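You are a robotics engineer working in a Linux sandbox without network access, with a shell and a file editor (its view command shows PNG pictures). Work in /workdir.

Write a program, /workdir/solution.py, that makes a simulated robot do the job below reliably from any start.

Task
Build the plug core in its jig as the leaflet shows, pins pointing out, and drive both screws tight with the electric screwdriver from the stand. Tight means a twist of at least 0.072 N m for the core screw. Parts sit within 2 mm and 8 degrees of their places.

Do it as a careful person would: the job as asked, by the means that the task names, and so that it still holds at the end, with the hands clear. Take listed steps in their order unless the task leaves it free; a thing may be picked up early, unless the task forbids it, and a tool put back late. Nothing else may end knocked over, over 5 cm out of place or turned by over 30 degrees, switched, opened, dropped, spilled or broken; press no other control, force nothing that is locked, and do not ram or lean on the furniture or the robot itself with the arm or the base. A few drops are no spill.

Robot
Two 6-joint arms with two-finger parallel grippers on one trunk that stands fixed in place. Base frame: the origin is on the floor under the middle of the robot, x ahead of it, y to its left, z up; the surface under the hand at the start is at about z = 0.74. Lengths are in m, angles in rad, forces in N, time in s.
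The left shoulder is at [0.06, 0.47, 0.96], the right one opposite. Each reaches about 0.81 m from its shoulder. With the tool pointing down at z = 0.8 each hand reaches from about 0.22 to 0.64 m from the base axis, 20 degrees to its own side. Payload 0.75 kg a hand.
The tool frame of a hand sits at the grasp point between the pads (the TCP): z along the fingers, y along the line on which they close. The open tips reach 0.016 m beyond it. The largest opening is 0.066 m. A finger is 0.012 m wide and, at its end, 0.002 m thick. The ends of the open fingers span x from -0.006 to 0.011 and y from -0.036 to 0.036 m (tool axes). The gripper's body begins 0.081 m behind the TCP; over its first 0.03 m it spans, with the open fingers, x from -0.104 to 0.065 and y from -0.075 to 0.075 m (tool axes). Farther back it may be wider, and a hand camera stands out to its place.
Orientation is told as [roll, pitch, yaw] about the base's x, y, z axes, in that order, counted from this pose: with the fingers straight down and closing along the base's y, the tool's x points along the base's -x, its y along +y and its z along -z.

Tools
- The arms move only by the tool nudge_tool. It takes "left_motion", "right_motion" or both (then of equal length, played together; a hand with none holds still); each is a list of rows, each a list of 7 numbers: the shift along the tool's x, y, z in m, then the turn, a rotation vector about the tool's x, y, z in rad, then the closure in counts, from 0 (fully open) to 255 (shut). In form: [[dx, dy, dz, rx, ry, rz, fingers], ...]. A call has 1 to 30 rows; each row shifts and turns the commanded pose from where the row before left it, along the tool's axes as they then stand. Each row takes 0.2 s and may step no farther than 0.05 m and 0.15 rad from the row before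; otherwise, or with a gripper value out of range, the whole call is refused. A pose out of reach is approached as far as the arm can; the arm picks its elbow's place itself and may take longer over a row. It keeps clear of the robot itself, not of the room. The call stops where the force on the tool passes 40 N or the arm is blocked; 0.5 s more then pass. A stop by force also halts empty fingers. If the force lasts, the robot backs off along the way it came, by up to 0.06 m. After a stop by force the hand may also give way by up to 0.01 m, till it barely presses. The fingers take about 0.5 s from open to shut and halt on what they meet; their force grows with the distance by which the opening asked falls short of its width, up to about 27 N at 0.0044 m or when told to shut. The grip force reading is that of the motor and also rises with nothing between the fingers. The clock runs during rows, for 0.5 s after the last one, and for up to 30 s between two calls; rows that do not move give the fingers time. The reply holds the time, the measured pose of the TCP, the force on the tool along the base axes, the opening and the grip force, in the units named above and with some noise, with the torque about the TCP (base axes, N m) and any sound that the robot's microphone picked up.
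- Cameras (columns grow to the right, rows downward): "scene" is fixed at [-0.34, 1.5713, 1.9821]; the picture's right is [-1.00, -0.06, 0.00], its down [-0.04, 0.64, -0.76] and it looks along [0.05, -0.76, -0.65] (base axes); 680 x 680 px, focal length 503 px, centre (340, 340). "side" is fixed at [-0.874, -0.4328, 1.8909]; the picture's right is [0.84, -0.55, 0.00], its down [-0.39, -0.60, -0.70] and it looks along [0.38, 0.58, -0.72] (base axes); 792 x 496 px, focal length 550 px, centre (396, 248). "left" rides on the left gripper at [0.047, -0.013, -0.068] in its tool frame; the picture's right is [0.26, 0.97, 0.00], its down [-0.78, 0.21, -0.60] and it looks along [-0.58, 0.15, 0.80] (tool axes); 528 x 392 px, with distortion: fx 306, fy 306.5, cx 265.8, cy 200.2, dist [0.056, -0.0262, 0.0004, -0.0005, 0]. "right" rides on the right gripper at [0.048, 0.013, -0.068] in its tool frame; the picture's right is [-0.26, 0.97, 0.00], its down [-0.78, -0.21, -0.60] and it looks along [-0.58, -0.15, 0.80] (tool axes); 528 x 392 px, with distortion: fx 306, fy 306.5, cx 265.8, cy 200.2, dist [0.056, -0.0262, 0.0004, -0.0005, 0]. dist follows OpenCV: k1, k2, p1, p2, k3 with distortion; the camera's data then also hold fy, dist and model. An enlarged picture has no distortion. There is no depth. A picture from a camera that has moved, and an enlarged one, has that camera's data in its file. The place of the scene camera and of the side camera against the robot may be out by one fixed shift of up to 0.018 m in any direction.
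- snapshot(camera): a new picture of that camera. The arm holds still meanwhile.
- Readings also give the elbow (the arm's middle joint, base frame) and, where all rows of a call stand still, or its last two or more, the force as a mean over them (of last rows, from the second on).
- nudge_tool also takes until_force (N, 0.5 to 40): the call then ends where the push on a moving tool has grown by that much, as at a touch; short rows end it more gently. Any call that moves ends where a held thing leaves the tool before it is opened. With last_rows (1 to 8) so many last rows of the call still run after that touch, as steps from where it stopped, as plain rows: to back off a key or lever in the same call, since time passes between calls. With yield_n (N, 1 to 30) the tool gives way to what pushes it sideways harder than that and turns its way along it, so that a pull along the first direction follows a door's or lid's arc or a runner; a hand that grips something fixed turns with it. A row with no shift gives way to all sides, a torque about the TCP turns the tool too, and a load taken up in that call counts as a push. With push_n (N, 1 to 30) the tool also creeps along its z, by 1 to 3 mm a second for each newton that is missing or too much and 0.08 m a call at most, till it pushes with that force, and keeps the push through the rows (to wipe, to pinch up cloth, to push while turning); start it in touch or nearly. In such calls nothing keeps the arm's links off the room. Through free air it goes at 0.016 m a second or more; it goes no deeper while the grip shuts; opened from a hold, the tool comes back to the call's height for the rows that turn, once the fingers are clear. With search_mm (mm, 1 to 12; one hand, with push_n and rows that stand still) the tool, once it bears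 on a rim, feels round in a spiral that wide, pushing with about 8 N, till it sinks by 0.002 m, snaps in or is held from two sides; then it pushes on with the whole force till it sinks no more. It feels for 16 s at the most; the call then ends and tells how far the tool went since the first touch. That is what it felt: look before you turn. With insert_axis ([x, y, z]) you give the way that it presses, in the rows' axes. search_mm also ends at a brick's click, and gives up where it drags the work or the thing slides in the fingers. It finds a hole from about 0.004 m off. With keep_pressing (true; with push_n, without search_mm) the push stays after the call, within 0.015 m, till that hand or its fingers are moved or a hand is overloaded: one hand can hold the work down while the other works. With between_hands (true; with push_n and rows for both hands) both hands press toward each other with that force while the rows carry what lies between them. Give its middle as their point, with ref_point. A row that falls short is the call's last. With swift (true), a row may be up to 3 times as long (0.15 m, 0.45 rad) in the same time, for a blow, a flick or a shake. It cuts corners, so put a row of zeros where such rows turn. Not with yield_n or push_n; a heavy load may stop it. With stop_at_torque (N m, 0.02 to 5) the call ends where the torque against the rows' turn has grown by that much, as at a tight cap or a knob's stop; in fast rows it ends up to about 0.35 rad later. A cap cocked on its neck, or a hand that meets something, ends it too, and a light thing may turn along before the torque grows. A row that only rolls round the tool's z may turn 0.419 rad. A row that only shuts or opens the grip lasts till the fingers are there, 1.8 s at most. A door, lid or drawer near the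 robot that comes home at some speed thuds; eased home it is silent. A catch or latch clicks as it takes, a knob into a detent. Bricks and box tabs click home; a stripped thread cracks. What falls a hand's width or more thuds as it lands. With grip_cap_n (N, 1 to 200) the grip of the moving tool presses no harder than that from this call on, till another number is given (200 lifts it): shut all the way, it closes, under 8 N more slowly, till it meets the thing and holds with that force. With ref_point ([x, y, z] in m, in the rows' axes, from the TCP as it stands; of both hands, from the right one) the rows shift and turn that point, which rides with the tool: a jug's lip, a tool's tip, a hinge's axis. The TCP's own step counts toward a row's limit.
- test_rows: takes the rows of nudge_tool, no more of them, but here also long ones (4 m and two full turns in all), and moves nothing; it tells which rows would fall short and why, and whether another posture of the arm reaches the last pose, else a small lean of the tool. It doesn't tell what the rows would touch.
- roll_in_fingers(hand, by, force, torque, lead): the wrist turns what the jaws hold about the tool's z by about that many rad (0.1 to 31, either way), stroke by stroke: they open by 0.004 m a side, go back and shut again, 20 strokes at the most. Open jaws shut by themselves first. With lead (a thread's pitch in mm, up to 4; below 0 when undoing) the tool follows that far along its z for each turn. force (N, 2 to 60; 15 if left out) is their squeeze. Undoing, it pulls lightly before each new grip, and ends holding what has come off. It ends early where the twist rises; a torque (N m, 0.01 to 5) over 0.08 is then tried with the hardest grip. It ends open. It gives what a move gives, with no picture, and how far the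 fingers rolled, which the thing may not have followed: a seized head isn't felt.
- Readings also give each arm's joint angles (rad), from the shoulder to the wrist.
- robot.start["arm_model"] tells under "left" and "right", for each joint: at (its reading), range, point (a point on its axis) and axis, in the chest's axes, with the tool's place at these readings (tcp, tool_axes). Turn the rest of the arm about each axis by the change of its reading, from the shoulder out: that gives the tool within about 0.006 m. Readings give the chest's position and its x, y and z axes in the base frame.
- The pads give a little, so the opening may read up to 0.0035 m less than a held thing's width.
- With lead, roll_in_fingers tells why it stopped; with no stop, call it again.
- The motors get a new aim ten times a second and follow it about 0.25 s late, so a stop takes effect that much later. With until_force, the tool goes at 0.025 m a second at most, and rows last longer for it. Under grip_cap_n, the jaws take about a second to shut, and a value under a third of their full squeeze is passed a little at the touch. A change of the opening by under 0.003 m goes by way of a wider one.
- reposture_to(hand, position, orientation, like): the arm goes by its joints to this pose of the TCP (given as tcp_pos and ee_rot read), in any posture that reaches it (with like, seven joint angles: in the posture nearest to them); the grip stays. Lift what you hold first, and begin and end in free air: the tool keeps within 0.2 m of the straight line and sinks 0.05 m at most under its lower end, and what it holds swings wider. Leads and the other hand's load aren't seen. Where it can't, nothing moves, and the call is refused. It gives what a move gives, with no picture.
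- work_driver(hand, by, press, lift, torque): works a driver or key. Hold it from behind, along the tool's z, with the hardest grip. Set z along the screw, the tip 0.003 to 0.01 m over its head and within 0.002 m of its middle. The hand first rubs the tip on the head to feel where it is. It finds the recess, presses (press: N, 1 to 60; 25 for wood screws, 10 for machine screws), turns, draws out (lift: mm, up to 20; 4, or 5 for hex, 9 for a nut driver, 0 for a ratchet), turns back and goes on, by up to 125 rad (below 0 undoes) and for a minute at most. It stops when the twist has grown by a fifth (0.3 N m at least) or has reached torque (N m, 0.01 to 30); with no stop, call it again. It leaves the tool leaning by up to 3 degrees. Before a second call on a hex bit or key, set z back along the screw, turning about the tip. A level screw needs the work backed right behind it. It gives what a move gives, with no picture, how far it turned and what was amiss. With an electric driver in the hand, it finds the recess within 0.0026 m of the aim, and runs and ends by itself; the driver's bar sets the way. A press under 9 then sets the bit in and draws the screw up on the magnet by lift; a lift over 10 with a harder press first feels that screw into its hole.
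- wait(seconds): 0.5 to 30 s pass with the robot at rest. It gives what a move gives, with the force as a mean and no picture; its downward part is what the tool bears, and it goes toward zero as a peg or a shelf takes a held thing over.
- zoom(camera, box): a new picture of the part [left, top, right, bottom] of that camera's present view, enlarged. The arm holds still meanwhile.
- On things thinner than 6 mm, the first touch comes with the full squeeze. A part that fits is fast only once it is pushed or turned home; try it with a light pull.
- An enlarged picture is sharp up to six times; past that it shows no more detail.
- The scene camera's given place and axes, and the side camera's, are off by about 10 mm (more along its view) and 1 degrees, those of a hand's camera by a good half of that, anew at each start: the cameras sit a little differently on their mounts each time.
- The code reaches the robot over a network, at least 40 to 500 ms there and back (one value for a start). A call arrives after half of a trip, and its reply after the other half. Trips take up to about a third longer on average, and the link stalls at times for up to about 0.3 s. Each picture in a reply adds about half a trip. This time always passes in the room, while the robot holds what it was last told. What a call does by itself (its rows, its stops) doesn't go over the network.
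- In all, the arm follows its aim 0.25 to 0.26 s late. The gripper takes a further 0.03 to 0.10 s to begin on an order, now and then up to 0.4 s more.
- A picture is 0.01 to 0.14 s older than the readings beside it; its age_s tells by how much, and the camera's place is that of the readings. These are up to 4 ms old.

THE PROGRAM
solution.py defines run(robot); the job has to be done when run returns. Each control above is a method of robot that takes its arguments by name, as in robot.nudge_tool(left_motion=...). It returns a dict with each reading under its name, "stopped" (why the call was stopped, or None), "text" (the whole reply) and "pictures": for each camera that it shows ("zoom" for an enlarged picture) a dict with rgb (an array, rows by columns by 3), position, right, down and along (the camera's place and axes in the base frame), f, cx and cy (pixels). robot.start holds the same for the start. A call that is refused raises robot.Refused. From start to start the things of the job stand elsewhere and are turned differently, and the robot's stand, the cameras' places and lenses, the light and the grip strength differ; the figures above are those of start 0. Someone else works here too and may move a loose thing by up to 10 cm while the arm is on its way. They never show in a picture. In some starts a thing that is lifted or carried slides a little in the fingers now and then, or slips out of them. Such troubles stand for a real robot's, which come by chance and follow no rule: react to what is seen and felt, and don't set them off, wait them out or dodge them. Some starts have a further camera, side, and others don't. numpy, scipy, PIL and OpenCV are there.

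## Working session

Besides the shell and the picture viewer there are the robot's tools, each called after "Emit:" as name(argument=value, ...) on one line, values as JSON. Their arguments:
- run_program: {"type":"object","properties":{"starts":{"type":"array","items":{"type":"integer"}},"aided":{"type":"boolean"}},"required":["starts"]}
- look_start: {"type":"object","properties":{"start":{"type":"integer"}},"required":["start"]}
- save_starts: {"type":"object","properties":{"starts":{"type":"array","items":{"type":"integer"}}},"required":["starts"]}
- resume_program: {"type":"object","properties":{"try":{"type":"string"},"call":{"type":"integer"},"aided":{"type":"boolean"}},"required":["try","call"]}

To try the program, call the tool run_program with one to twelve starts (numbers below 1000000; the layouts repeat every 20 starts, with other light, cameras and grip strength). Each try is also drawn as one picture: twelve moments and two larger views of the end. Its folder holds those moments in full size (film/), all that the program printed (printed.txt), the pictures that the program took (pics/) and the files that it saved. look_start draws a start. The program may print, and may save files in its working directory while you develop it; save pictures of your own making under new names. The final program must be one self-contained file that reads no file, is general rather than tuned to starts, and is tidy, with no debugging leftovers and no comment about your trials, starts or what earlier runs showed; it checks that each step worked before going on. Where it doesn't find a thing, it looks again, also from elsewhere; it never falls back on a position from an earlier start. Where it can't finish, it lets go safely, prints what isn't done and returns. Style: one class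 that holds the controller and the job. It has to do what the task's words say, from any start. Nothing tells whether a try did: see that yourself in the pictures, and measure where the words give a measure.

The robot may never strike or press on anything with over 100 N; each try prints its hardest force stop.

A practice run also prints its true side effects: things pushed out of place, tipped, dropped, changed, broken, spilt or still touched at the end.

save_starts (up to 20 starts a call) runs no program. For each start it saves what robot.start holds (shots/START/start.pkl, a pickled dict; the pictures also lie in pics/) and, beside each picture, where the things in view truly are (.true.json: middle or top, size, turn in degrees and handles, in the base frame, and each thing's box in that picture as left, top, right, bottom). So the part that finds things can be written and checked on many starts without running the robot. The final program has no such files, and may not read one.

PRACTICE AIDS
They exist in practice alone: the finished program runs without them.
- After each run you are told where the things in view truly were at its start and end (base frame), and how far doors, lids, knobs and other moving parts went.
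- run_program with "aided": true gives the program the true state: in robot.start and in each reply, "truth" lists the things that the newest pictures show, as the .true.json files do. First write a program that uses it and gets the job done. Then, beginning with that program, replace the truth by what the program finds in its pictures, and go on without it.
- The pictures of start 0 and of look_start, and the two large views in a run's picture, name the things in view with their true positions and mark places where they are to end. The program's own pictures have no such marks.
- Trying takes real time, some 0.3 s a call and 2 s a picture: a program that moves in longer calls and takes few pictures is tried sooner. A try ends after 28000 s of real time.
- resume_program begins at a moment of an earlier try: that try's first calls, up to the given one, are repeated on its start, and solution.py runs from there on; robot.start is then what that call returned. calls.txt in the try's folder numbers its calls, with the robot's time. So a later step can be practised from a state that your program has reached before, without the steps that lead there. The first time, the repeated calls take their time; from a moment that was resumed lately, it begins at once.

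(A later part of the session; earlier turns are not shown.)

```bash
cd /workdir; cat src/g_drive.py; cat dev/drop.py
```

```text
    # ------------------------------------------------------------ the screwdriver

    def head_of(self, name):
        return apply(self.pose_of(name), SCREW_LENGTH * MM * UP)

    def driver_is_away(self):
        return self.base.get("driver") == "stand" and abs(yaw_of(self.socket["driver"])) < 20 * DEG

    def take_driver(self):
        """Takes the driver from the side, so that the camera looks down its shaft; returns the hand that has it."""
        if self.base.get("driver") in HANDS:
            return self.base["driver"]
        self.locate("driver")
        hand, grip, width, skew = self.plan_grip("driver")
        if self.socket["driver"] is None:
            self.pick("driver", hand, grip, width, skew)
            return hand
        self.set_fingers(hand, OPEN)
        self.travel(hand, self.pose_of("driver") @ grip @ at(0, 0, -50))
        for tolerance in (2 * MM, 1 * MM):
            seen = self.look_at(hand, "stand", 0.11)
            if "driver" not in seen:
                if self.setbacks % 4 == 3:
                    self.forget("driver" if seen else "stand")
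                raise InterruptedError("the driver cannot be made out in its stand")
            self.approach(hand, self.pose_of("driver") @ grip, tolerance=tolerance, tries=4, stride=15 * MM)
        self.pinch(hand, "driver", grip, width)
        self.approach(hand, raised(self.tool(hand), 0.08), self.bit(), 3 * MM, 2)
        return hand

    def bit(self):
        return self.local["driver"][:3, 3]

    def see_bit(self, target):
        """Measures how the driver sits in the fingers and where the target is under its bit."""
        if not self.sees_held("driver", target, apply(self.pose_of("driver"), 0.06 * UP), 0.05):
            raise InterruptedError(f"the driver cannot be made out over the {target}")

    def bit_sight(self):
        """The line from the bit to the camera, per unit of height; pictures tell little of places along it."""
        sight = self.camera(self.base["driver"])[:3, 3] - self.pose_of("driver")[:3, 3]
        return sight / sight[2]

    def over_screw(self, name, attitude, offset):
        """The tool's pose that has the bit at an offset (mm) from the top of the screw's head."""
        return frame(attitude[:3, :3], self.head_of(name) + offset * MM) @ inverse(self.local["driver"])

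    def off_screw(self, name):
        return (self.pose_of("driver")[:3, 3] - self.head_of(name)) / MM

    def sees_bit_in(self, name):
        """Whether the bit, which bears on something and so is about as high as the head, is in its recess."""
        self.see_bit("cover")
        too_high = (self.off_screw(name)[2] + RECESS_DEPTH) * MM
        self.estimate[self.slots[self.base["driver"]][14:]] -= too_high * self.bit_sight()
        return length(self.off_screw(name)[:2]) < 2.2

    def set_bit(self, name, hand, attitude):
        """Brings the bit down on the screw's head along the line of sight, and stirs till it drops into the recess."""
        def on_sight(level):
            return self.over_screw(name, attitude, level * self.bit_sight())

        self.travel(hand, self.over_screw(name, attitude, 20 * UP))
        for _ in range(3):
            for level, tolerance in ((8, 1.7 * MM), (4, 0.7 * MM)):
                self.see_bit("cover")
                self.approach(hand, on_sight(level), self.bit(), tolerance)
            while level > -9 and self.force(hand)[2] < TOUCH:
                level -= 1.5
                self.lower(hand, on_sight(level), self.bit())
            self.load[hand] = -2.5
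            self.stir(hand, [raised(on_sight(self.off_screw(name)[2]), -3 * MM)] * 8, [MM] * 7 + [0], self.bit())
            if self.sees_bit_in(name):
                return
            self.draw_out(hand, self.bit())
        raise InterruptedError(f"the bit does not find the head of the {name}")

    def run_down(self, name, hand, attitude):
        """Presses, which starts the motor, for twice the time that the screw needs to run down and come tight."""
        self.note_seated(name, "cover", SEATS[name][1] @ at(0, 0, -SCREW_TRAVEL))
        joints, force, firm = self.joints_for(hand, self.over_screw(name, attitude, -5 * UP)), DRIVING_PRESS, 0
        self.press(hand, joints, force / 4)
        self.press(hand, joints, force, 8)
        for _ in range(9):
            was_firm = self.force(hand)[2] > DRIVING_PRESS - 3
            force += np.clip(DRIVING_PRESS - self.force(hand)[2], -2, 3)
            self.press(hand, joints, force, 6)
            firm += was_firm and self.force(hand)[2] > DRIVING_PRESS - 2
            if firm == 4 or self.off_screw(name)[2] < -13 or force > 1.7 * DRIVING_PRESS:
                break
        for force in (5, 1):
            self.press(hand, self.joints[hand], force)
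        if firm < 4 or not self.sees_bit_in(name):
            raise InterruptedError(f"the bit has not stayed firmly in the {name}")

    def drive(self, name):
        """Drives one screw; after a mishap it begins with a look at the core and a fresh grip on the driver."""
        if self.setbacks:
            self.return_driver()
            self.settle_core()
        hand, attitudes = self.take_driver(), self.goals_of("driver")
        choice = self.easiest("driver", attitudes, self.variety(len(attitudes)))
        if choice is None:
            raise InterruptedError("the driver does not get to the screws the way it is held")
        self.set_bit(name, hand, attitudes[choice])
        self.run_down(name, hand, attitudes[choice])
        self.draw_out(hand, self.bit())

    def stand_driver(self, hand):
        """Lets the held driver down into its stand, turned as nearly as it was as the hand can."""
        def goal(level):
            return self.over_stand(level)[choice] @ inverse(self.local["driver"])

        choice = self.easiest("driver", self.over_stand(0), abs(DRIVER_TURNS) / 3)
        if choice is None:
            self.put_down("driver", hand)
            raise InterruptedError("the driver does not get to its stand the way it is held")
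        self.travel(hand, goal(20))
        for level in (8, 4):
            self.see_bit("stand")
            self.approach(hand, goal(level), self.bit(), level * 0.25 * MM, 4)
        self.lower(hand, goal(-12), self.bit(), 4 * MM, 2.5 * TOUCH)
        if length(gap_between(self.tool(hand), goal(-14), self.bit())[:3]) > 7.5 * MM:
            raise InterruptedError("the bit missed the hole of the stand")
        self.approach(hand, goal(-60), self.bit(), 3 * MM, 1)
        self.approach(hand, goal(-64.5), tolerance=1 * MM, tries=3, stride=2.5 * MM)
        for opening in (self.opening(hand) + 3, OPEN):
            self.set_fingers(hand, opening)
        self.note_seated("driver", "stand", DRIVER_SOCKET @ frame(about_z(DRIVER_TURNS[choice] * DEG)))
        self.approach(hand, self.tool(hand) @ at(0, 0, -55), tolerance=5 * MM, tries=1, stride=15 * MM)
        seen = self.look_at(hand, "stand", 0.11)
        if seen and "driver" not in seen:
            self.forget("driver")
            raise InterruptedError("the driver does not stand in its stand")

    def return_driver(self):
        for _ in range(4):
            if not self.driver_is_away():
                self.stand_driver(self.take_driver())

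    def settle_core(self):
        """Sees to it that the closed core still lies in its jig."""
        if "cover" in self.base and not self.is_seen_seated("cover"):
            self.forget("shell")
            self.last_seen["core"], self.large_parts = self.last_seen["shell"], ("core",)
        if "core" in self.large_parts:
            self.persist(self.fit, "core")
            self.forget("core")
            self.large_parts = ("shell", "cover")
            for name in STEPS:
                self.note_seated(name, SEATS[name][0], self.socket[name])

    # ------------------------------------------------------------ the job as a whole

    def get_clear(self):
        """After a mishap: lifts the hands off the work and notes what they have lost."""
        for hand in set(HANDS) - self.parked:
            held = next((name for name, base in self.base.items() if base == hand), None)
            self.relax(hand)
            if apply(self.tool(hand), TIP)[2] < TABLE + (0.22 if held == "driver" else 0.06):
                self.draw_out(hand, self.bit() if held == "driver" else TIP)
            if held:
                self.set_fingers(hand, 0)
            if held and self.opening(hand) < 1:
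                self.forget(held)
            if held not in self.base:
                self.set_fingers(hand, OPEN)
            elif held != "driver" and self.setbacks % 3 == 0:
                self.put_down(held, hand)

    def persist(self, step, *arguments):
        """Does a step; after a mishap, or a picture that no fit can deal with, gets clear and does it again."""
        before, self.setbacks = self.setbacks, 0
        while self.setbacks < 12:
            try:
                if self.setbacks:
                    self.get_clear()
                outcome, self.setbacks = step(*arguments), before
                return outcome
            except (InterruptedError, ValueError, cv2.error) as mishap:
                print("Mishap:", mishap)
                self.setbacks += 1
        raise RuntimeError("too many mishaps in one step")

    def work(self):
        self.persist(self.survey)
        for name in FIXTURES:
            self.persist(self.find, name)
        for name in POCKETS:
            self.persist(self.locate, name)
        for name in STEPS:
            if name == "cover":
                self.mend(name)
            self.persist(self.fit, name)
        for _ in range(3):
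            for name in self.loose:
                self.persist(self.drive, name)
            self.persist(self.return_driver)
            self.persist(self.settle_core)
            self.loose = [name for name in self.loose if not self.persist(self.is_seen_seated, name)]
            if not self.loose:
                return
        raise RuntimeError("a screw's head stays above the cover")

    def free_hands(self):
        """Puts away what the hands still hold, and takes them clear of the work."""
        for name, hand in list(self.base.items()):
            if hand in HANDS and name == "driver" and self.setbacks < 6:
                self.return_driver()
            elif hand in HANDS:
                self.put_down(name, hand)
        for hand in sorted(set(HANDS) - self.parked):
            self.park(hand)

    def run(self):
        for stage in (self.work, lambda: self.persist(self.free_hands)):
            try:
                stage()
            except Exception as trouble:
                print("Cannot go on:", trouble)
        undone = [f"the {name} is not fitted" for name in STEPS if name not in self.done]
        undone += [f"the {name} is not tight" for name in self.loose]
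        undone += ["the core is out of its jig"] * ("core" in self.large_parts)
        undone += ["the driver is not back in its stand"] * (not self.driver_is_away())
        print("Not done: " + "; ".join(undone) if undone else "The plug core is built and both screws are tight.")


class Dropper(Dev):
    """dev only: lets two things fall once somewhere between their place and the seat"""
    dropped=None; limit=3300
    def maybe_drop(s,name,hand,to):
        if s.dropped is None:
            s.rng=np.random.default_rng(int(abs(s.estimate).sum()*1e6)%99991); s.dropped=set(STEPS)-set(s.rng.choice(STEPS,2,replace=False))|({'driver'} if s.rng.random()<0.6 else set())
        if name not in s.dropped:
            k=s.rng.uniform(0.0,1.0); to=to+np.r_[s.rng.normal(0,.03,2),0]
            for f in (1,.7,.4,0):
                g=shifted(s.tool(hand),f*k*(to-s.middle_of(name))*(1,1,0)+UP*.012)
                if np.isfinite(s.reach_costs(hand,g[None],s.opening(hand),s.obstacles())[0]): break
            s.dropped.add(name); s.travel(hand,g); log('DROP',name,s.middle_of(name)*1000); s.set_fingers(hand,OPEN); s.set_fingers(hand,0); raise InterruptedError('dropped '+name)
    def insert(s,name,hand,symmetry):
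        s.maybe_drop(name,hand,s.over_seat(name,0)[:3,3]); return super().insert(name,hand,symmetry)
    def set_bit(s,name,hand,attitude):
        s.maybe_drop('driver',hand,s.head_of(name)); return super().set_bit(name,hand,attitude)
def run(robot):
    Dropper(Counted(robot)).run()
```

```bash
cd /workdir; sed -n 280,410p src/e_job.py
```

```text
    def clearance(self, hand, poses, opening, maps):
        """For each pose of the tool, the room to spare under hand and forearm and before the robot's platform."""
        spare = [headroom(heights, poses, points) - margin * MM
                 for heights, points, margin in zip(maps, hand_points(opening), (0.6, 2, 7))]
        forearm = forearm_points(hand, backward(hand, poses))
        spare = np.min([*spare, np.min(forearm[..., 2] - height_under(maps[-1], forearm), 1)], 0)
        near, margin = poses[:, 0, 3] < PLATFORM_EDGE + 0.12, (4, 9, 0)[self.setbacks % 3] * MM
        if near.any():
            gaps = platform_gaps(hand, self.joints_for(hand, poses[near]), opening)
            spare[near] = np.minimum(spare[near], gaps - margin)
        return spare

    def route_to(self, hand, goal):
        """Joint angles, row by row, that lift the hand over what stands between it and the goal."""
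        start, maps = self.tool(hand), self.obstacles()
        errors = self.estimate[self.slots[hand]]
        load = [apply(self.local[name], SHAPES[kind_of(name)]["points"][::4])
                for name, base in self.base.items() if base == hand]
        best = (-np.inf, None)
        for rise, pull in sorted(itertools.product((0, 0.03, 0.06, 0.1, 0.15, 0.21, 0.28), (0, 0.05, 0.11)), key=sum):
            level = min(start[2, 3], goal[2, 3]) + rise
            up, down = (self.joints_for(hand, np.array([raised(pose, share * max(level - pose[2, 3], 0))
                                                        for share in (0, 0.33, 0.67, 1)])) for pose in (start, goal))
            middle = forward(hand, (up[-1] + down[-1]) / 2)
            middle = backward(hand, shifted(middle, pull * unit((SHOULDERS[hand] - middle[:3, 3]) * (1, 0.3, 0))))
            corners = np.vstack([up, np.r_[middle[:3], (up[-1, 3:] + down[-1, 3:]) / 2], down[::-1]])
            corners[1:-1] = np.clip(corners[1:-1], LOWEST - 0.1, HIGHEST + 0.03)
            effort = np.r_[0, np.cumsum(length(np.diff(corners, axis=0) / (0.07, 0.07, 0.12, 0.14, 0.14, 0.14)))]
            eased = np.sin(np.linspace(0, np.pi / 2, int(1.3 * effort[-1]) + 4)[1:]) ** 2 * effort[-1]
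            route, probes = (np.stack([np.interp(marks, effort, column) for column in corners.T], 1)
                             for marks in (eased, np.arange(0, effort[-1] + 0.2, 0.2)))
            poses = np.array([true_pose(hand, joints, errors) for joints in probes])
            tight, wide = (np.min([self.clearance(hand, poses, self.opening(hand), maps[k:])]
                                  + [headroom(maps[2 * k], poses, points) for points in load], 0) for k in (0, 1))
            from_ends = np.min([length(poses[:, :3, 3] - end[:3, 3]) + 0.1 * length(poses[:, :3, 0] - end[:3, 0])
                                for end in (start, goal)], 0)
            score = (10 * np.minimum(tight - min(tight[0], 0), 0).min()
                     + np.minimum(wide - 0.012, 0)[from_ends > 0.03].sum() / 100)
            best = max(best, (score, route), key=lambda option: option[0])
            if score == 0:
                break
        return best[1]

    def travel(self, hand, goal):
        other = HANDS[hand == "left"]
        if other not in self.parked and other not in self.base.values():
            self.park(other)
        self.parked.discard(hand)
        if abs(self.bias[hand]).max() > 0.012 and hand not in self.base.values():
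            self.reset_aim(hand)
        self.restart(self.slots[hand][14:], 0, ARM_DOUBT[14:])
        route = self.route_to(hand, goal)
        self.steer(hand, [*route, route[-1]])

    def park(self, hand):
        self.steer(hand, self.route_to(hand, hand_pose((0.3, SHOULDERS[hand][1] * 1.12, 1.03), 0, 0)))
        self.parked.add(hand)

    # ------------------------------------------------------------ looking

    def picture(self, hand, centre=None, radius=0.0):
        """A picture of the hand's camera, enlarged to a ball round `centre` if that is given."""
        lens = self.robot.start["pictures"][hand]
        size = full = np.array(lens["rgb"].shape[1::-1])
        corner = np.zeros(2)
        if centre is not None:
            point = apply(inverse(self.camera(hand)), centre)
            size = full * np.clip(2 * radius / max(point[2], NEAR) * lens["f"] / full[1], 1 / 6, 1)
            corner = np.clip(project(as_picture(lens), point) - size / 2, 0, full - size)
        shot = self.robot.zoom(camera=hand, box=np.r_[corner, corner + size].astype(int).tolist())["pictures"]["zoom"]
        axes = Rotation.from_matrix(np.c_[shot["right"], shot["down"], shot["along"]]).as_matrix()
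        camera = frame(axes, shot["position"])
        self.nominal_mount.setdefault(hand, inverse(forward(hand, self.joints[hand])) @ camera)
        self.joints[hand] = backward(hand, camera @ inverse(self.nominal_mount[hand]))
        return as_picture(shot)

    def scene(self, hand, doubts):
        """Bodies and groups as the camera should see them; a free-standing thing doubted carries all that stand."""
        to_camera = inverse(self.camera(hand))
        bodies = [{"name": "fingers", "model": fingers_shape(self.opening(hand)), "pose": inverse(self.mount[hand]),
                   "groups": [], "fitted": False}]
        groups, anchor = dict.fromkeys(doubts), [name for name in doubts if not self.base[name]]
        for name in self.base:
            pose, stack = to_camera @ self.pose_of(name), self.stack_under(name)
            carriers = [other for other in doubts if other in stack or other in anchor and hand not in stack]
            bodies.append({"name": name, "model": lit(SHAPES[kind_of(name)], self.pose_of(name)), "pose": pose,
                           "groups": carriers, "fitted": name in doubts, "match": 0.0, "shown": 0.0})
            if name in doubts:
                pivot, step = pose, np.zeros(6)
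                if self.socket[name] is not None:
                    step = step_between(self.socket[name], self.local[name])
                elif self.base[name] == hand:
                    pivot = facing(apply(bodies[0]["pose"], PAD), bodies[0]["pose"][:3, 1])
                elif self.base[name]:
                    pivot = facing(apply(to_camera, self.middle_of(name)))
                else:
                    pivot = pose @ inverse(self.local[name])
                groups[name] = {"pose": pivot, "spread": doubts[name], "step": step, "groups": carriers}
        return bodies, groups

    def match_needed(self, picture, bodies, number):
        """How well a body's edges must match; an empty pocket has much the outline of its part, but not its colour."""
        name = bodies[number]["name"]
        if self.base[name] != "holder":
            return 0.55 if name not in POCKETS else 0.6 if self.socket[name] is None else 0.7
        masks, area = colour_masks(picture), render(picture, bodies, GREEN)[2] == number
        return 0.5 if np.sum((masks[COLOURS[kind_of(name)]] | masks["grey"]) & area) > 0.08 * area.sum() else 0.87

    def study(self, hand, picture, doubts):
        """Fits the doubted things to a picture and notes their poses; returns how well those seen match.

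        If the first is a free-standing thing, it is the mark by which the arm's readings are corrected.
        """
        bodies, groups = track(picture, *self.scene(hand, doubts))
        seen = {body["name"]: body["match"] for number, body in enumerate(bodies)
                if body["fitted"] and body["shown"] > 60 and body["match"] > self.match_needed(picture, bodies, number)}
        poses = {hand: inverse(self.mount[hand]), **{body["name"]: body["pose"] for body in bodies}}
        for name, group in groups.items():
            base = self.base[name]
            if not base and name not in seen:
                return {}
            if not base:
                self.learn(hand, name, group["pose"], group["doubt"])
            elif name in seen:
                self.local[name] = inverse(poses[base]) @ poses[name]
        return seen

    def find_mount(self, hand):
        """Finds how the camera sits on the hand from the outline of its fingers."""
        fits = []
        for opening in (40, OPEN):
```

```bash
cd /workdir; grep -n -E "DROP|STEP|MISHAP|SITS|IDENT|FELT|PUT DOWN" runs/049_start215/log.txt | cut -c1-190 | head -70
```

```text
1:[0] STEP survey
28:[34] STEP find holder
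30:[34] STEP find tray
32:[34] STEP find stand
34:[34] STEP find jig
36:[34] STEP locate first fork
47:[43] STEP locate second fork
49:[43] STEP locate divider
51:[43] STEP locate cutout
83:[68]  IDENT cutout True 6s F614 [0.74 0.94 0.86] [287. 157. 748.] t0; F608 [0.73 0.93 0.86] [287. 157. 748.] t0; TRUE [(290, 158, 748, 0)]
85:[68] STEP locate carrier
87:[68] STEP locate first screw
89:[68] STEP locate second screw
91:[68] STEP fit shell
123:[121]  SITS shell True
126:[121] STEP fit first fork
159:[190]  SITS first fork True
162:[190] STEP fit second fork
193:[245]  SITS second fork True
196:[245] STEP fit divider
208:[266] DROP divider [476.5  -21.83 799.14]
209:[268] MISHAP dropped divider
215:[275]  SITS divider False
218:[280]  SITS divider True
221:[280] STEP fit cutout
252:[335]  SITS cutout True
255:[335] STEP fit carrier
289:[394]  SITS carrier True
292:[394] STEP fit shell
294:[395]  SITS shell True
297:[395] STEP fit first fork
299:[396]  SITS first fork True
302:[396] STEP fit second fork
304:[397]  SITS second fork True
307:[397] STEP fit divider
309:[398]  SITS divider False
312:[400]  SITS divider False
315:[405]  SITS divider True
318:[405] STEP fit cutout
320:[406]  SITS cutout True
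323:[406] STEP fit carrier
325:[407]  SITS carrier True
328:[407] STEP fit cover
359:[459]  SITS cover True
362:[459] STEP fit first screw
392:[509]  SITS first screw True
398:[517]  SITS first screw True
401:[517] STEP fit second screw
413:[540] DROP second screw [ 421.51 -120.21  807.12]
414:[542] MISHAP dropped second screw
433:[556]  IDENT second screw True 7s F475 [1. 1. 1.] [ 423. -120.  751.] t0; F475 [1. 1. 1.] [ 423. -120.  751.] t0; TRUE [(486, -10, 774, 0), (421, -122, 751, 0)]
463:[617]  SITS second screw True
467:[623]  SITS second screw True
470:[623] STEP drive first screw
480:[648] DROP driver [ 539.95 -216.78  943.79]
481:[650] MISHAP dropped driver
490:[655] MISHAP the driver cannot be made out over the stand
499:[660] MISHAP the driver cannot be made out over the stand
508:[665] MISHAP the driver cannot be made out over the stand
517:[670] MISHAP the driver cannot be made out over the stand
526:[675] MISHAP the driver cannot be made out over the stand
535:[680] MISHAP the driver cannot be made out over the stand
544:[685] MISHAP the driver cannot be made out over the stand
553:[690] MISHAP the driver cannot be made out over the stand
562:[695] MISHAP the driver cannot be made out over the stand
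571:[700] MISHAP the driver cannot be made out over the stand
580:[705] MISHAP the driver cannot be made out over the stand
591:    log('STEP',step.__name__,*a); r=super().persist(wrapped_step,*a); s.checkpoint(step.__name__); return r
616:[705] STEP free_hands
623:[708] MISHAP the driver cannot be made out over the stand
```

```bash
cd /workdir; sed -n '205,221p;305,318p' runs/049_start215/log.txt | cut -c1-260; cat dev/ov.py | head -40; cat dev/harness.py
```

```text
[264]   approach 3 (-0.6 -1.0 -0.8 | -0.0 0.4 0.5)
[265]   approach 1 (-0.2 -1.8 -0.8 | -0.2 0.5 0.0)
[266]  travel r [ 0.96  0.94  1.36 -1.36  0.43 -1.49] (2.5 -1.1 0.9 | -0.2 -0.4 -0.1)
[266] DROP divider [476.5  -21.83 799.14]
[268] MISHAP dropped divider
[268] TRUTH [('e shell', 470, -15, 758, -91.0, 0), ('e cover', 426, 164, 752, -104.0, 0), ('ct fork', 477, -16, 764, 89.0, 0), ('ct fork', 464, -16, 764, 89.0, 0), ('divider', 530, -28, 742, -55.0, 90), ('carrier', 333, -176, 752, -67.0, 0), ('e screw', 349, -
[268] CHECKPOINT mishap t=474
[272]  RESET right [ 7.06 -4.07  2.87 15.34  0.12 -6.29] (0.3 1.2 1.0 | -0.1 -0.2 0.4)
[274]  travel r [ 0.84  1.1   0.76 -0.03  1.12 -0.08] (0.8 -1.1 -1.6 | -0.2 0.0 -0.1)
[275]   study r jig 0.93/1625 (-0.1 -0.0 -0.1 | -0.0 -0.0 -0.1) shell 0.89/1999 (0.2 0.5 0.0 | 0.0 0.0 -0.7) first fork 0.94/234 (-0.2 0.1 0.0 | 0.0 -0.0 0.2) second fork 0.94/210 (-0.3 0.4 0.0 | -0.0 0.0 0.1) divider 0.76/370 (0.5 0.1 -3.4 | -1.8 3.0 1.2)
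[275]  SITS divider False
[279]  travel l [-0.86  0.99  1.07 -0.    0.63 -0.02] (-0.7 -1.0 -3.9 | 0.1 0.2 -0.2)
[280]   study l jig 0.97/1465 (-2.2 -0.0 -0.1 | 0.1 0.3 -0.3) shell 0.94/1759 (0.0 0.6 0.0 | -0.0 -0.0 -0.9) first fork 0.88/222 (-0.1 -0.0 -0.0 | -0.0 -0.0 -0.0) second fork 0.94/232 (-0.1 0.4 0.0 | -0.0 -0.0 0.5) divider 0.76/380 (-0.3 0.1 -1.5 | -0.5 -1.5 -
[280]  SITS divider True
[280] TRUTH [('e shell', 470, -15, 758, -91.0, 0), ('e cover', 426, 164, 752, -104.0, 0), ('ct fork', 477, -16, 764, 89.0, 0), ('ct fork', 464, -16, 764, 89.0, 0), ('divider', 530, -28, 742, -55.0, 90), ('carrier', 333, -176, 752, -67.0, 0), ('e screw', 349, -
[280] CHECKPOINT fit t=506
[280] STEP fit cutout
[397] TRUTH [('e shell', 470, -15, 758, -90.0, 0), ('e cover', 426, 164, 752, -104.0, 0), ('ct fork', 476, -16, 764, 90.0, 0), ('ct fork', 463, -16, 764, 90.0, 0), ('divider', 530, -28, 742, -55.0, 90), (' cutout', 469, 4, 764, -90.0, 0), ('carrier', 470, -45,
[397] CHECKPOINT fit t=664
[397] STEP fit divider
[398]   study r jig 0.96/1415 (0.2 0.1 -0.2 | 0.0 -0.4 0.1) shell 0.86/1325 (-0.2 0.0 0.0 | 0.0 -0.0 -0.1) first fork 0.90/222 (-0.2 -0.0 0.0 | 0.0 -0.0 0.0) second fork 0.90/220 (-0.3 0.0 0.0 | 0.0 -0.0 0.2) carrier 0.87/610 (-0.6 0.3 0.0 | 0.0 -0.0 4.1) cuto
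[398]  SITS divider False
[399]  travel r [ 0.84  1.08  0.77 -0.03  1.11 -0.08] (-1.0 -0.7 -6.7 | -0.5 0.5 -0.1)
[400]   study r jig 0.96/1570 (0.0 0.0 -0.1 | -0.0 -0.2 -0.0) shell 0.82/1584 (-0.3 -0.1 0.0 | 0.0 0.0 0.0) first fork 0.88/228 (0.2 -0.0 0.0 | 0.0 0.0 0.3) second fork 0.89/219 (-0.1 -0.0 0.0 | 0.0 0.0 -0.0) carrier 0.85/605 (-0.7 0.3 -0.0 | -0.0 -0.0 4.1) cu
[400]  SITS divider False
[404]  travel l [-0.86  0.99  1.08 -0.01  0.63 -0.02] (-1.8 -2.2 -1.8 | 0.1 -0.3 -0.5)
[405]   study l jig 0.98/1372 (-0.4 -0.2 0.2 | 0.1 0.1 -0.2) shell 0.92/1426 (-0.2 -0.1 0.0 | 0.0 -0.0 0.0) first fork 0.88/210 (0.0 -0.2 -0.0 | 0.0 0.0 -0.0) second fork 0.92/210 (0.0 -0.0 0.0 | 0.0 -0.0 0.4) carrier 0.93/430 (0.2 0.3 0.0 | 0.0 -0.0 4.6) cuto
[405]  SITS divider True
[405] TRUTH [('e shell', 470, -15, 758, -90.0, 0), ('e cover', 426, 164, 752, -104.0, 0), ('ct fork', 476, -16, 764, 90.0, 0), ('ct fork', 463, -16, 764, 90.0, 0), ('divider', 530, -28, 742, -55.0, 90), (' cutout', 469, 4, 764, -90.0, 0), ('carrier', 470, -45,
[405] CHECKPOINT fit t=688
[405] STEP fit cutout
# overlay viewer: python dev/ov.py RUN [call numbers...]
import sys; sys.path[:0]=['/workdir','/workdir/dev']
from util import *
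import solution as S
def fits(d):
    out=[]
    with open(d+'/fits.pkl','rb') as f:
        while True:
            try: out.append(pickle.load(f))
            except EOFError: return out
def unstrip(B): return [dict(b,model=S.SHAPES[b['model']] if isinstance(b['model'],str) else S.fingers_shape(b['model'])) for b in B]
def pic(e): return dict(rgb=cv2.imdecode(e['png'],1).astype('f'),f=e['f'],centre=e['centre'])
def draw(p,B,label='',z=1):
    im=cv2.resize(p['rgb'].astype('u1'),None,fx=z,fy=z,interpolation=cv2.INTER_CUBIC); dr=S.render(p,B,S.GREEN)
    for b in B:
        ed=S.visible_edges(p,b,dr,5.0)
        for q,t in zip(ed['pixel'],ed['trust']):
            x,y=np.rint((q+.5)*z-.5).astype(int); im[y:y+1+(z>1),x:x+1+(z>1)]=(255,0,255) if b.get('fitted') else (0,255,255)
    cv2.putText(im,label,(4,14),0,0.45,(255,255,0)); return im
def rd(r): return glob.glob(f'/workdir/runs/{int(r.split("_")[0]):03d}_start{r.split("_")[1] if "_" in r else "*"}')[0]
if __name__=='__main__':
    F=fits(rd(sys.argv[1])); ns=[int(a) for a in sys.argv[2:]]
    T=[draw(pic(e),unstrip(e['out']),f"{e['n']} "+' '.join('%s %.2f'%(b['name'][-6:],b['match']) for b in e['out'] if b['fitted'] and b['shown']>0),2 if len(ns)<3 else 1) for e in F if e['n'] in ns]
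    save(T,min(3,len(T)) if len(T)!=4 else 2)
# ---- development harness (not part of the final program)
import pickle, time, os, traceback, warnings
warnings.filterwarnings("ignore",message="Gimbal")
np.set_printoptions(precision=2,suppress=True,linewidth=200)
LOG=[None]; LAST=[None]; NCALL=[0]; JOB=[None]
def log(*a):
    if LOG[0] is None: LOG[0]=open('log.txt','w')
    print(f'[{NCALL[0]}]',*a,file=LOG[0],flush=True)
def ps(T): return '(%.1f %.1f %.1f | %.1f %.1f %.1f)'%(*(T[:3,3]*1000),*Rotation.from_matrix(T[:3,:3]).as_euler('xyz',degrees=True))
def ss(v): return '(%.1f %.1f %.1f | %.1f %.1f %.1f)'%tuple(v/spread(1,1,1,1,1,1))
class Counted:
    def __init__(s,r): s.r=r; s.start=r.start; s.Refused=r.Refused; s.moves=[]
    def __getattr__(s,n):
        def f(**k):
            out=getattr(s.r,n)(**k); NCALL[0]+=1
            if out.get('stopped'): log('STOPPED',out['stopped'])
            t=out['text']
            if 'out of reach' in t: i=t.find('out of reach'); log('SHORT',t[i+40:i+240].split('\n')[0])
            for key in ('heard','sound','microphone'):
                if key in t.lower(): i=t.lower().find(key); log('SOUND',t[max(0,i-30):i+120].replace('\n',' ')); break
            if out.get('truth'):
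                for q in out['truth']: TRUTH[q['name']]=q
                TRUTH['all']=out['truth']
            return out
        return f
TRUTH={}; T0=time.time()
_track=track
def track(picture,bodies,groups):
    out=_track(picture,bodies,groups); TRACKS.append((picture,bodies,groups,out)); return out
TRACKS=[]; GUESS=[]; _worth=worth
def worth(g): GUESS.append(g); return _worth(g)
def dump(tag):
    if not TRACKS: return ''
    picture,bodies,groups,out=max(TRACKS,key=lambda t:evidence(t[3][0])); TRACKS.clear()
    key=lambda m: next((k for k,v in SHAPES.items() if v['points'] is m['points']),None) or float(np.min(abs(m['points'][:,1]))*2000-.4)
    strip=lambda B:[{**{k:v for k,v in b.items() if k!='edges'},'model':key(b['model'])} for b in B]
    with open('fits.pkl','ab') as f: pickle.dump(dict(n=NCALL[0],tag=tag,png=cv2.imencode('.jpg',picture['rgb'].astype('u1'),[1,97,cv2.IMWRITE_JPEG_SAMPLING_FACTOR,cv2.IMWRITE_JPEG_SAMPLING_FACTOR_444])[1],f=picture['f'],centre=picture['centre'],bodies=strip(bodies),groups=groups,out=strip(out[0])),f)
    return ' '.join('%s %.2f/%d %s'%(b['name'],b['match'],b['shown'],ss(out[1][b['name']]['step'])) for b in out[0] if b['fitted'] and b['shown']>0)
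class Dev(PlugCoreJob):
    def study(s,hand,picture,doubts,*a,**k):
        TRACKS.clear(); r=super().study(hand,picture,doubts,*a,**k); log('  study',hand[0],dump('study')); return r
    def recognise(s,hand,wide,votes,point,name):
        TRACKS.clear(); t=time.process_time(); r=super().recognise(hand,wide,votes,point,name); log('  recognise',hand[0],name,point[:2]*1000,r,dump('recognise'),'%.1fs'%(time.process_time()-t)); return r
    def close_look(s,hand,name,point,reach):
        t=time.process_time(); look,g=super().close_look(hand,name,point,reach); TRACKS.clear()
        log('  close',hand[0],name,point*1000,[('F' if q['rest'] is not None else 'L')+'%.2f/%d'%(q['bodies'][0]['match'],q['bodies'][0]['shown']) for q in g[:3]],'%.1fs'%(time.process_time()-t))
        B=look['bodies']+(g[0]['bodies'] if g else []); TRACKS.append((look,B,{},(B,{'sought':{'step':np.zeros(6)}}))); dump('close'); s.checkpoint('close',name=name,point=point,hand=hand,reach=reach); return look,g
    def identify(s,name,look,guesses):
        t=time.process_time(); GUESS.clear(); r=super().identify(name,look,guesses); TRACKS.clear()
        G=sorted({id(g):g for g in GUESS if len(g['bodies'])>1}.values(),key=_worth,reverse=True); mid=SHAPES[kind_of(name)]['points']; mid=(mid.max(0)+mid.min(0))/2
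        log(' IDENT',name,r,'%.0fs'%(time.process_time()-t),*['%s%d %s %s t%.0f;'%('F' if g['rest'] is not None else 'L',_worth(g),np.array([b['match'] for b in g['bodies']]),(apply(g['pose'],mid)*1000).round(),np.arccos(np.clip(g['pose'][2,2],-1,1))/DEG) for g in G[:2]],
            'TRUE',[(*[round(v*1000) for v in q['centre']],q.get('tilt')) for q in TRUTH.get('all',[]) if q['name'].endswith(kind_of(name))]); return r
    def find_mount(s,hand):
        TRACKS.clear(); r=super().find_mount(hand); log('mount',hand,[('%.2f'%t[3][0][0]['match'],ss(t[3][1]['fingers']['step'])) for t in TRACKS]); dump('mount'); return r
    def send(s,hand,aims,**k):
        r=super().send(hand,aims,**k)
        with open('moves.pkl','ab') as f: pickle.dump(dict(n=NCALL[0],hand=hand,rows=len(aims),aim=s.aim[hand],u=s.joints[hand],tool=s.tool(hand),bias=s.bias[hand],F=s.reading[hand+'_contact_force'],M=s.reading[hand+'_ft_torque'],w=s.opening(hand),t=s.reading['time_s'],held=[n for n,b in s.base.items() if b==hand]),f)
        return r
    def approach(s,hand,goal,point=TIP,*a,**k):
        n=NCALL[0]; r=super().approach(hand,goal,point,*a,**k); log('  approach',NCALL[0]-n,ss(gap_between(s.tool(hand),goal,point))); return r
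    def reset_aim(s,hand):
        b,t=s.bias[hand],s.tool(hand); super().reset_aim(hand); log(' RESET',hand,b*1000,ss(gap_between(t,s.tool(hand),TIP)))
    def travel(s,hand,goal):
        r=super().travel(hand,goal); log(' travel',hand[0],s.joints[hand],ss(gap_between(s.tool(hand),goal,TIP))); return r
    def where(s,hand):
        n=next((n for n,b in s.base.items() if b==hand and n in SEATS and SEATS[n][0] in s.base),None)
        return ss(step_between(s.over_seat(n,0),s.pose_of(n))) if n else ''
    def stir(s,hand,poses,radii,point=TIP):
        super().stir(hand,poses,radii,point); log('    stir',s.where(hand),s.force(hand),'%.1f'%s.load[hand])
    def lower(s,hand,goal,point=TIP,*a,**k):
        n=NCALL[0]; r=super().lower(hand,goal,point,*a,**k); log('  lower',NCALL[0]-n,ss(gap_between(s.tool(hand),goal,point)),s.force(hand),s.where(hand)); return r
    def plan_grip(s,name):
        t=time.process_time(); r=super().plan_grip(name); log('PLAN',name,r[0],'lean %.0f'%(np.arcsin((s.pose_of(name)@r[1])[2,0])/DEG),r[2:],'at',ps(s.pose_of(name)),s.base[name],'%.1fs'%(time.process_time()-t)); return r
    def put_down(s,name,hand):
        log('PUT DOWN',name); super().put_down(name,hand); log(' put at',s.last_seen[name]*1000)
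    def feel_in(s,name,hand,dip):
        log(' FEEL',name,dip); return super().feel_in(name,hand,dip)
    def sees_held(s,name,*a):
        r=super().sees_held(name,*a); log('  held',r,s.where(s.base[name])); return r
    def sees_hold(s,name,picture):
        hand=s.base[name]; B,G=s.scene(hand,{name:HELD}); tl=lambda: np.arccos(np.clip(s.pose_of(name)[2,2],-1,1))/DEG; t0=tl()
        r=super().sees_hold(name,picture); TRACKS.clear(); TRACKS.append((picture,B,G,s.scene(hand,{name:HELD}))); dump('hold')
        q=min([q for q in TRUTH.get('all',[]) if q['name'].endswith(kind_of(name))],key=lambda q:length(np.array(q['centre'])-s.middle_of(name)),default={})
        log('  HOLD',name,r,ss(step_between(G[name]['pose'],inverse(s.mount[hand])@s.local[name]@inverse([b for b in B if b['name']==name][0]['pose'])@G[name]['pose'])),'tilt %.0f>%.0f true %s'%(t0,tl(),q.get('tilt',0 if q else None))); return r
    def pinch(s,hand,name,grip,width):
        try: super().pinch(hand,name,grip,width)
        finally: log('  pinch',name,width,'%.1f'%s.opening(hand))
    def sits_right(s,hand,name):
        r=super().sits_right(hand,name); log(' SITS',name,r); return r
    def probe(s,tag):
        hand=s.base['driver']; p=s.picture(hand,apply(s.pose_of('driver'),(0,0,.003)),.012)
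        B,G=s.scene(hand,{'driver':HELD}); TRACKS.clear(); TRACKS.append((p,B,G,(B,G))); dump(tag)
        log('S',tag,min(((s.pose_of('driver')[:3,3]-s.head_of(n))*1000 for n in SCREWS),key=length),s.reading[hand+'_contact_force'],[(q.get('pivot') or q['centre'],q.get('tilt'),q.get('yaw',q.get('now'))) for q in TRUTH.get('all',[]) if q['name'].endswith(('screw','shaft','driver'))])
    def sees_bit_in(s,name):
        r=super().sees_bit_in(name); s.probe('check'); return r
    def press(s,hand,joints,force,rows=1):
        super().press(hand,joints,force,rows)
        if force>0: log('FELT %.1f'%force,s.force(hand),min((s.off_screw(n) for n in SCREWS),key=length))
    def persist(s,step,*a):
        def wrapped_step(*a):
            try: return step(*a)
            except InterruptedError as e: log('MISHAP',e); s.checkpoint('mishap'); raise
            except (ValueError,cv2.error) as e: log('MISHAP',traceback.format_exc()); s.checkpoint('mishap'); raise
        log('STEP',step.__name__,*a); r=super().persist(wrapped_step,*a); s.checkpoint(step.__name__); return r
    def checkpoint(s,tag,**extra):
        if tag in('fit','mishap','failed'): log('TRUTH',[(q['name'][-7:],*[round(v*1000) for v in q['centre']],q.get('yaw'),q.get('tilt')) for q in TRUTH.get('all',[]) if abs(q['centre'][1])<.46 and not q['name'].endswith(('leaflet','shaft',': o'))])
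        log('CHECKPOINT',tag,'t=%.0f'%s.reading['time_s']); d={k:v for k,v in s.__dict__.items() if k not in('robot','overviews')}; d['reading']={k:v for k,v in s.reading.items() if k!='pictures'}
        d['lens']={h:dict(s.robot.start['pictures'][h],rgb=np.zeros((392,528,0))) for h in HANDS}
        d['extra']=extra; d['truth']=TRUTH.get('all'); pickle.dump(d,open(f'state{NCALL[0]}.pkl','wb'))
    @classmethod
    def resume(cls,robot,run,n):
        s=cls.__new__(cls); d=pickle.load(open(f'/workdir/runs/{run}/state{n}.pkl','rb')); s.robot=Counted(robot); s.robot.start=dict(robot.start,pictures=d.pop('lens')); s.__dict__.update(d); s.overviews=[]; NCALL[0]=n; s.done={k for k in SEATS if s.base.get(k)==SEATS[k][0]}; s.loose=list(SCREWS); s.large_parts=d.get('large_parts',('shell','cover'))
        if 'core' not in s.slots: s.slots['core']=len(s.estimate)+np.arange(4); s.estimate=np.pad(s.estimate,(0,4)); s.covariance=np.pad(s.covariance,(0,4))
        return s
    @classmethod
    def auto(cls,robot):
        import glob
        for f in sorted(glob.glob('/workdir/runs/0[3-9]*/calls.txt'),reverse=True):
            d=os.path.dirname(f)
            for l in open(f):
                w=l.split()
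                if len(w)>2 and w[0].isdigit() and abs(float(w[1])-robot.start['time_s'])<.11 and os.path.exists(f'{d}/state{w[0]}.pkl'):
                    if np.allclose(pickle.load(open(f'{d}/state{w[0]}.pkl','rb'))['reading']['right_tcp_pos'],robot.start['right_tcp_pos'],atol=.002): return cls.resume(robot,os.path.basename(d),int(w[0]))
    limit=2700
    def route_to(s,*a):
        if time.time()-T0>s.limit: raise RuntimeError('dev time limit')
        return super().route_to(*a)
    def work(s):
        try: super().work(); log('FINISHED')
        except Exception: log('FAILED',traceback.format_exc()); print(traceback.format_exc()[-100:]); s.checkpoint('failed')
        s.report()
    def report(s):
        for n in s.base: log('MAP',n,s.base[n],ps(s.pose_of(n)))
        for h in HANDS: log('ERR',h,s.estimate[s.slots[h]][:8]/DEG,ss(s.estimate[s.slots[h]][8:14]),'bias',s.bias[h]*1000)
```

```bash
cd /workdir; sed -n '214p;217p;308p;311p;314p' runs/049_start215/log.txt | grep -o "divider.*"; python dev/ov.py 49_215 280 405
```

```text
divider 0.76/370 (0.5 0.1 -3.4 | -1.8 3.0 1.2)
divider 0.76/380 (-0.3 0.1 -1.5 | -0.5 -1.5 -1.3)
divider 0.75/355 (0.2 0.0 -2.9 | -0.9 -0.3 0.6)
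divider 0.80/385 (0.0 -0.0 -2.9 | -1.9 0.4 -1.4)
divider 0.77/345 (0.1 -0.2 -1.2 | -0.1 0.3 0.1)
```

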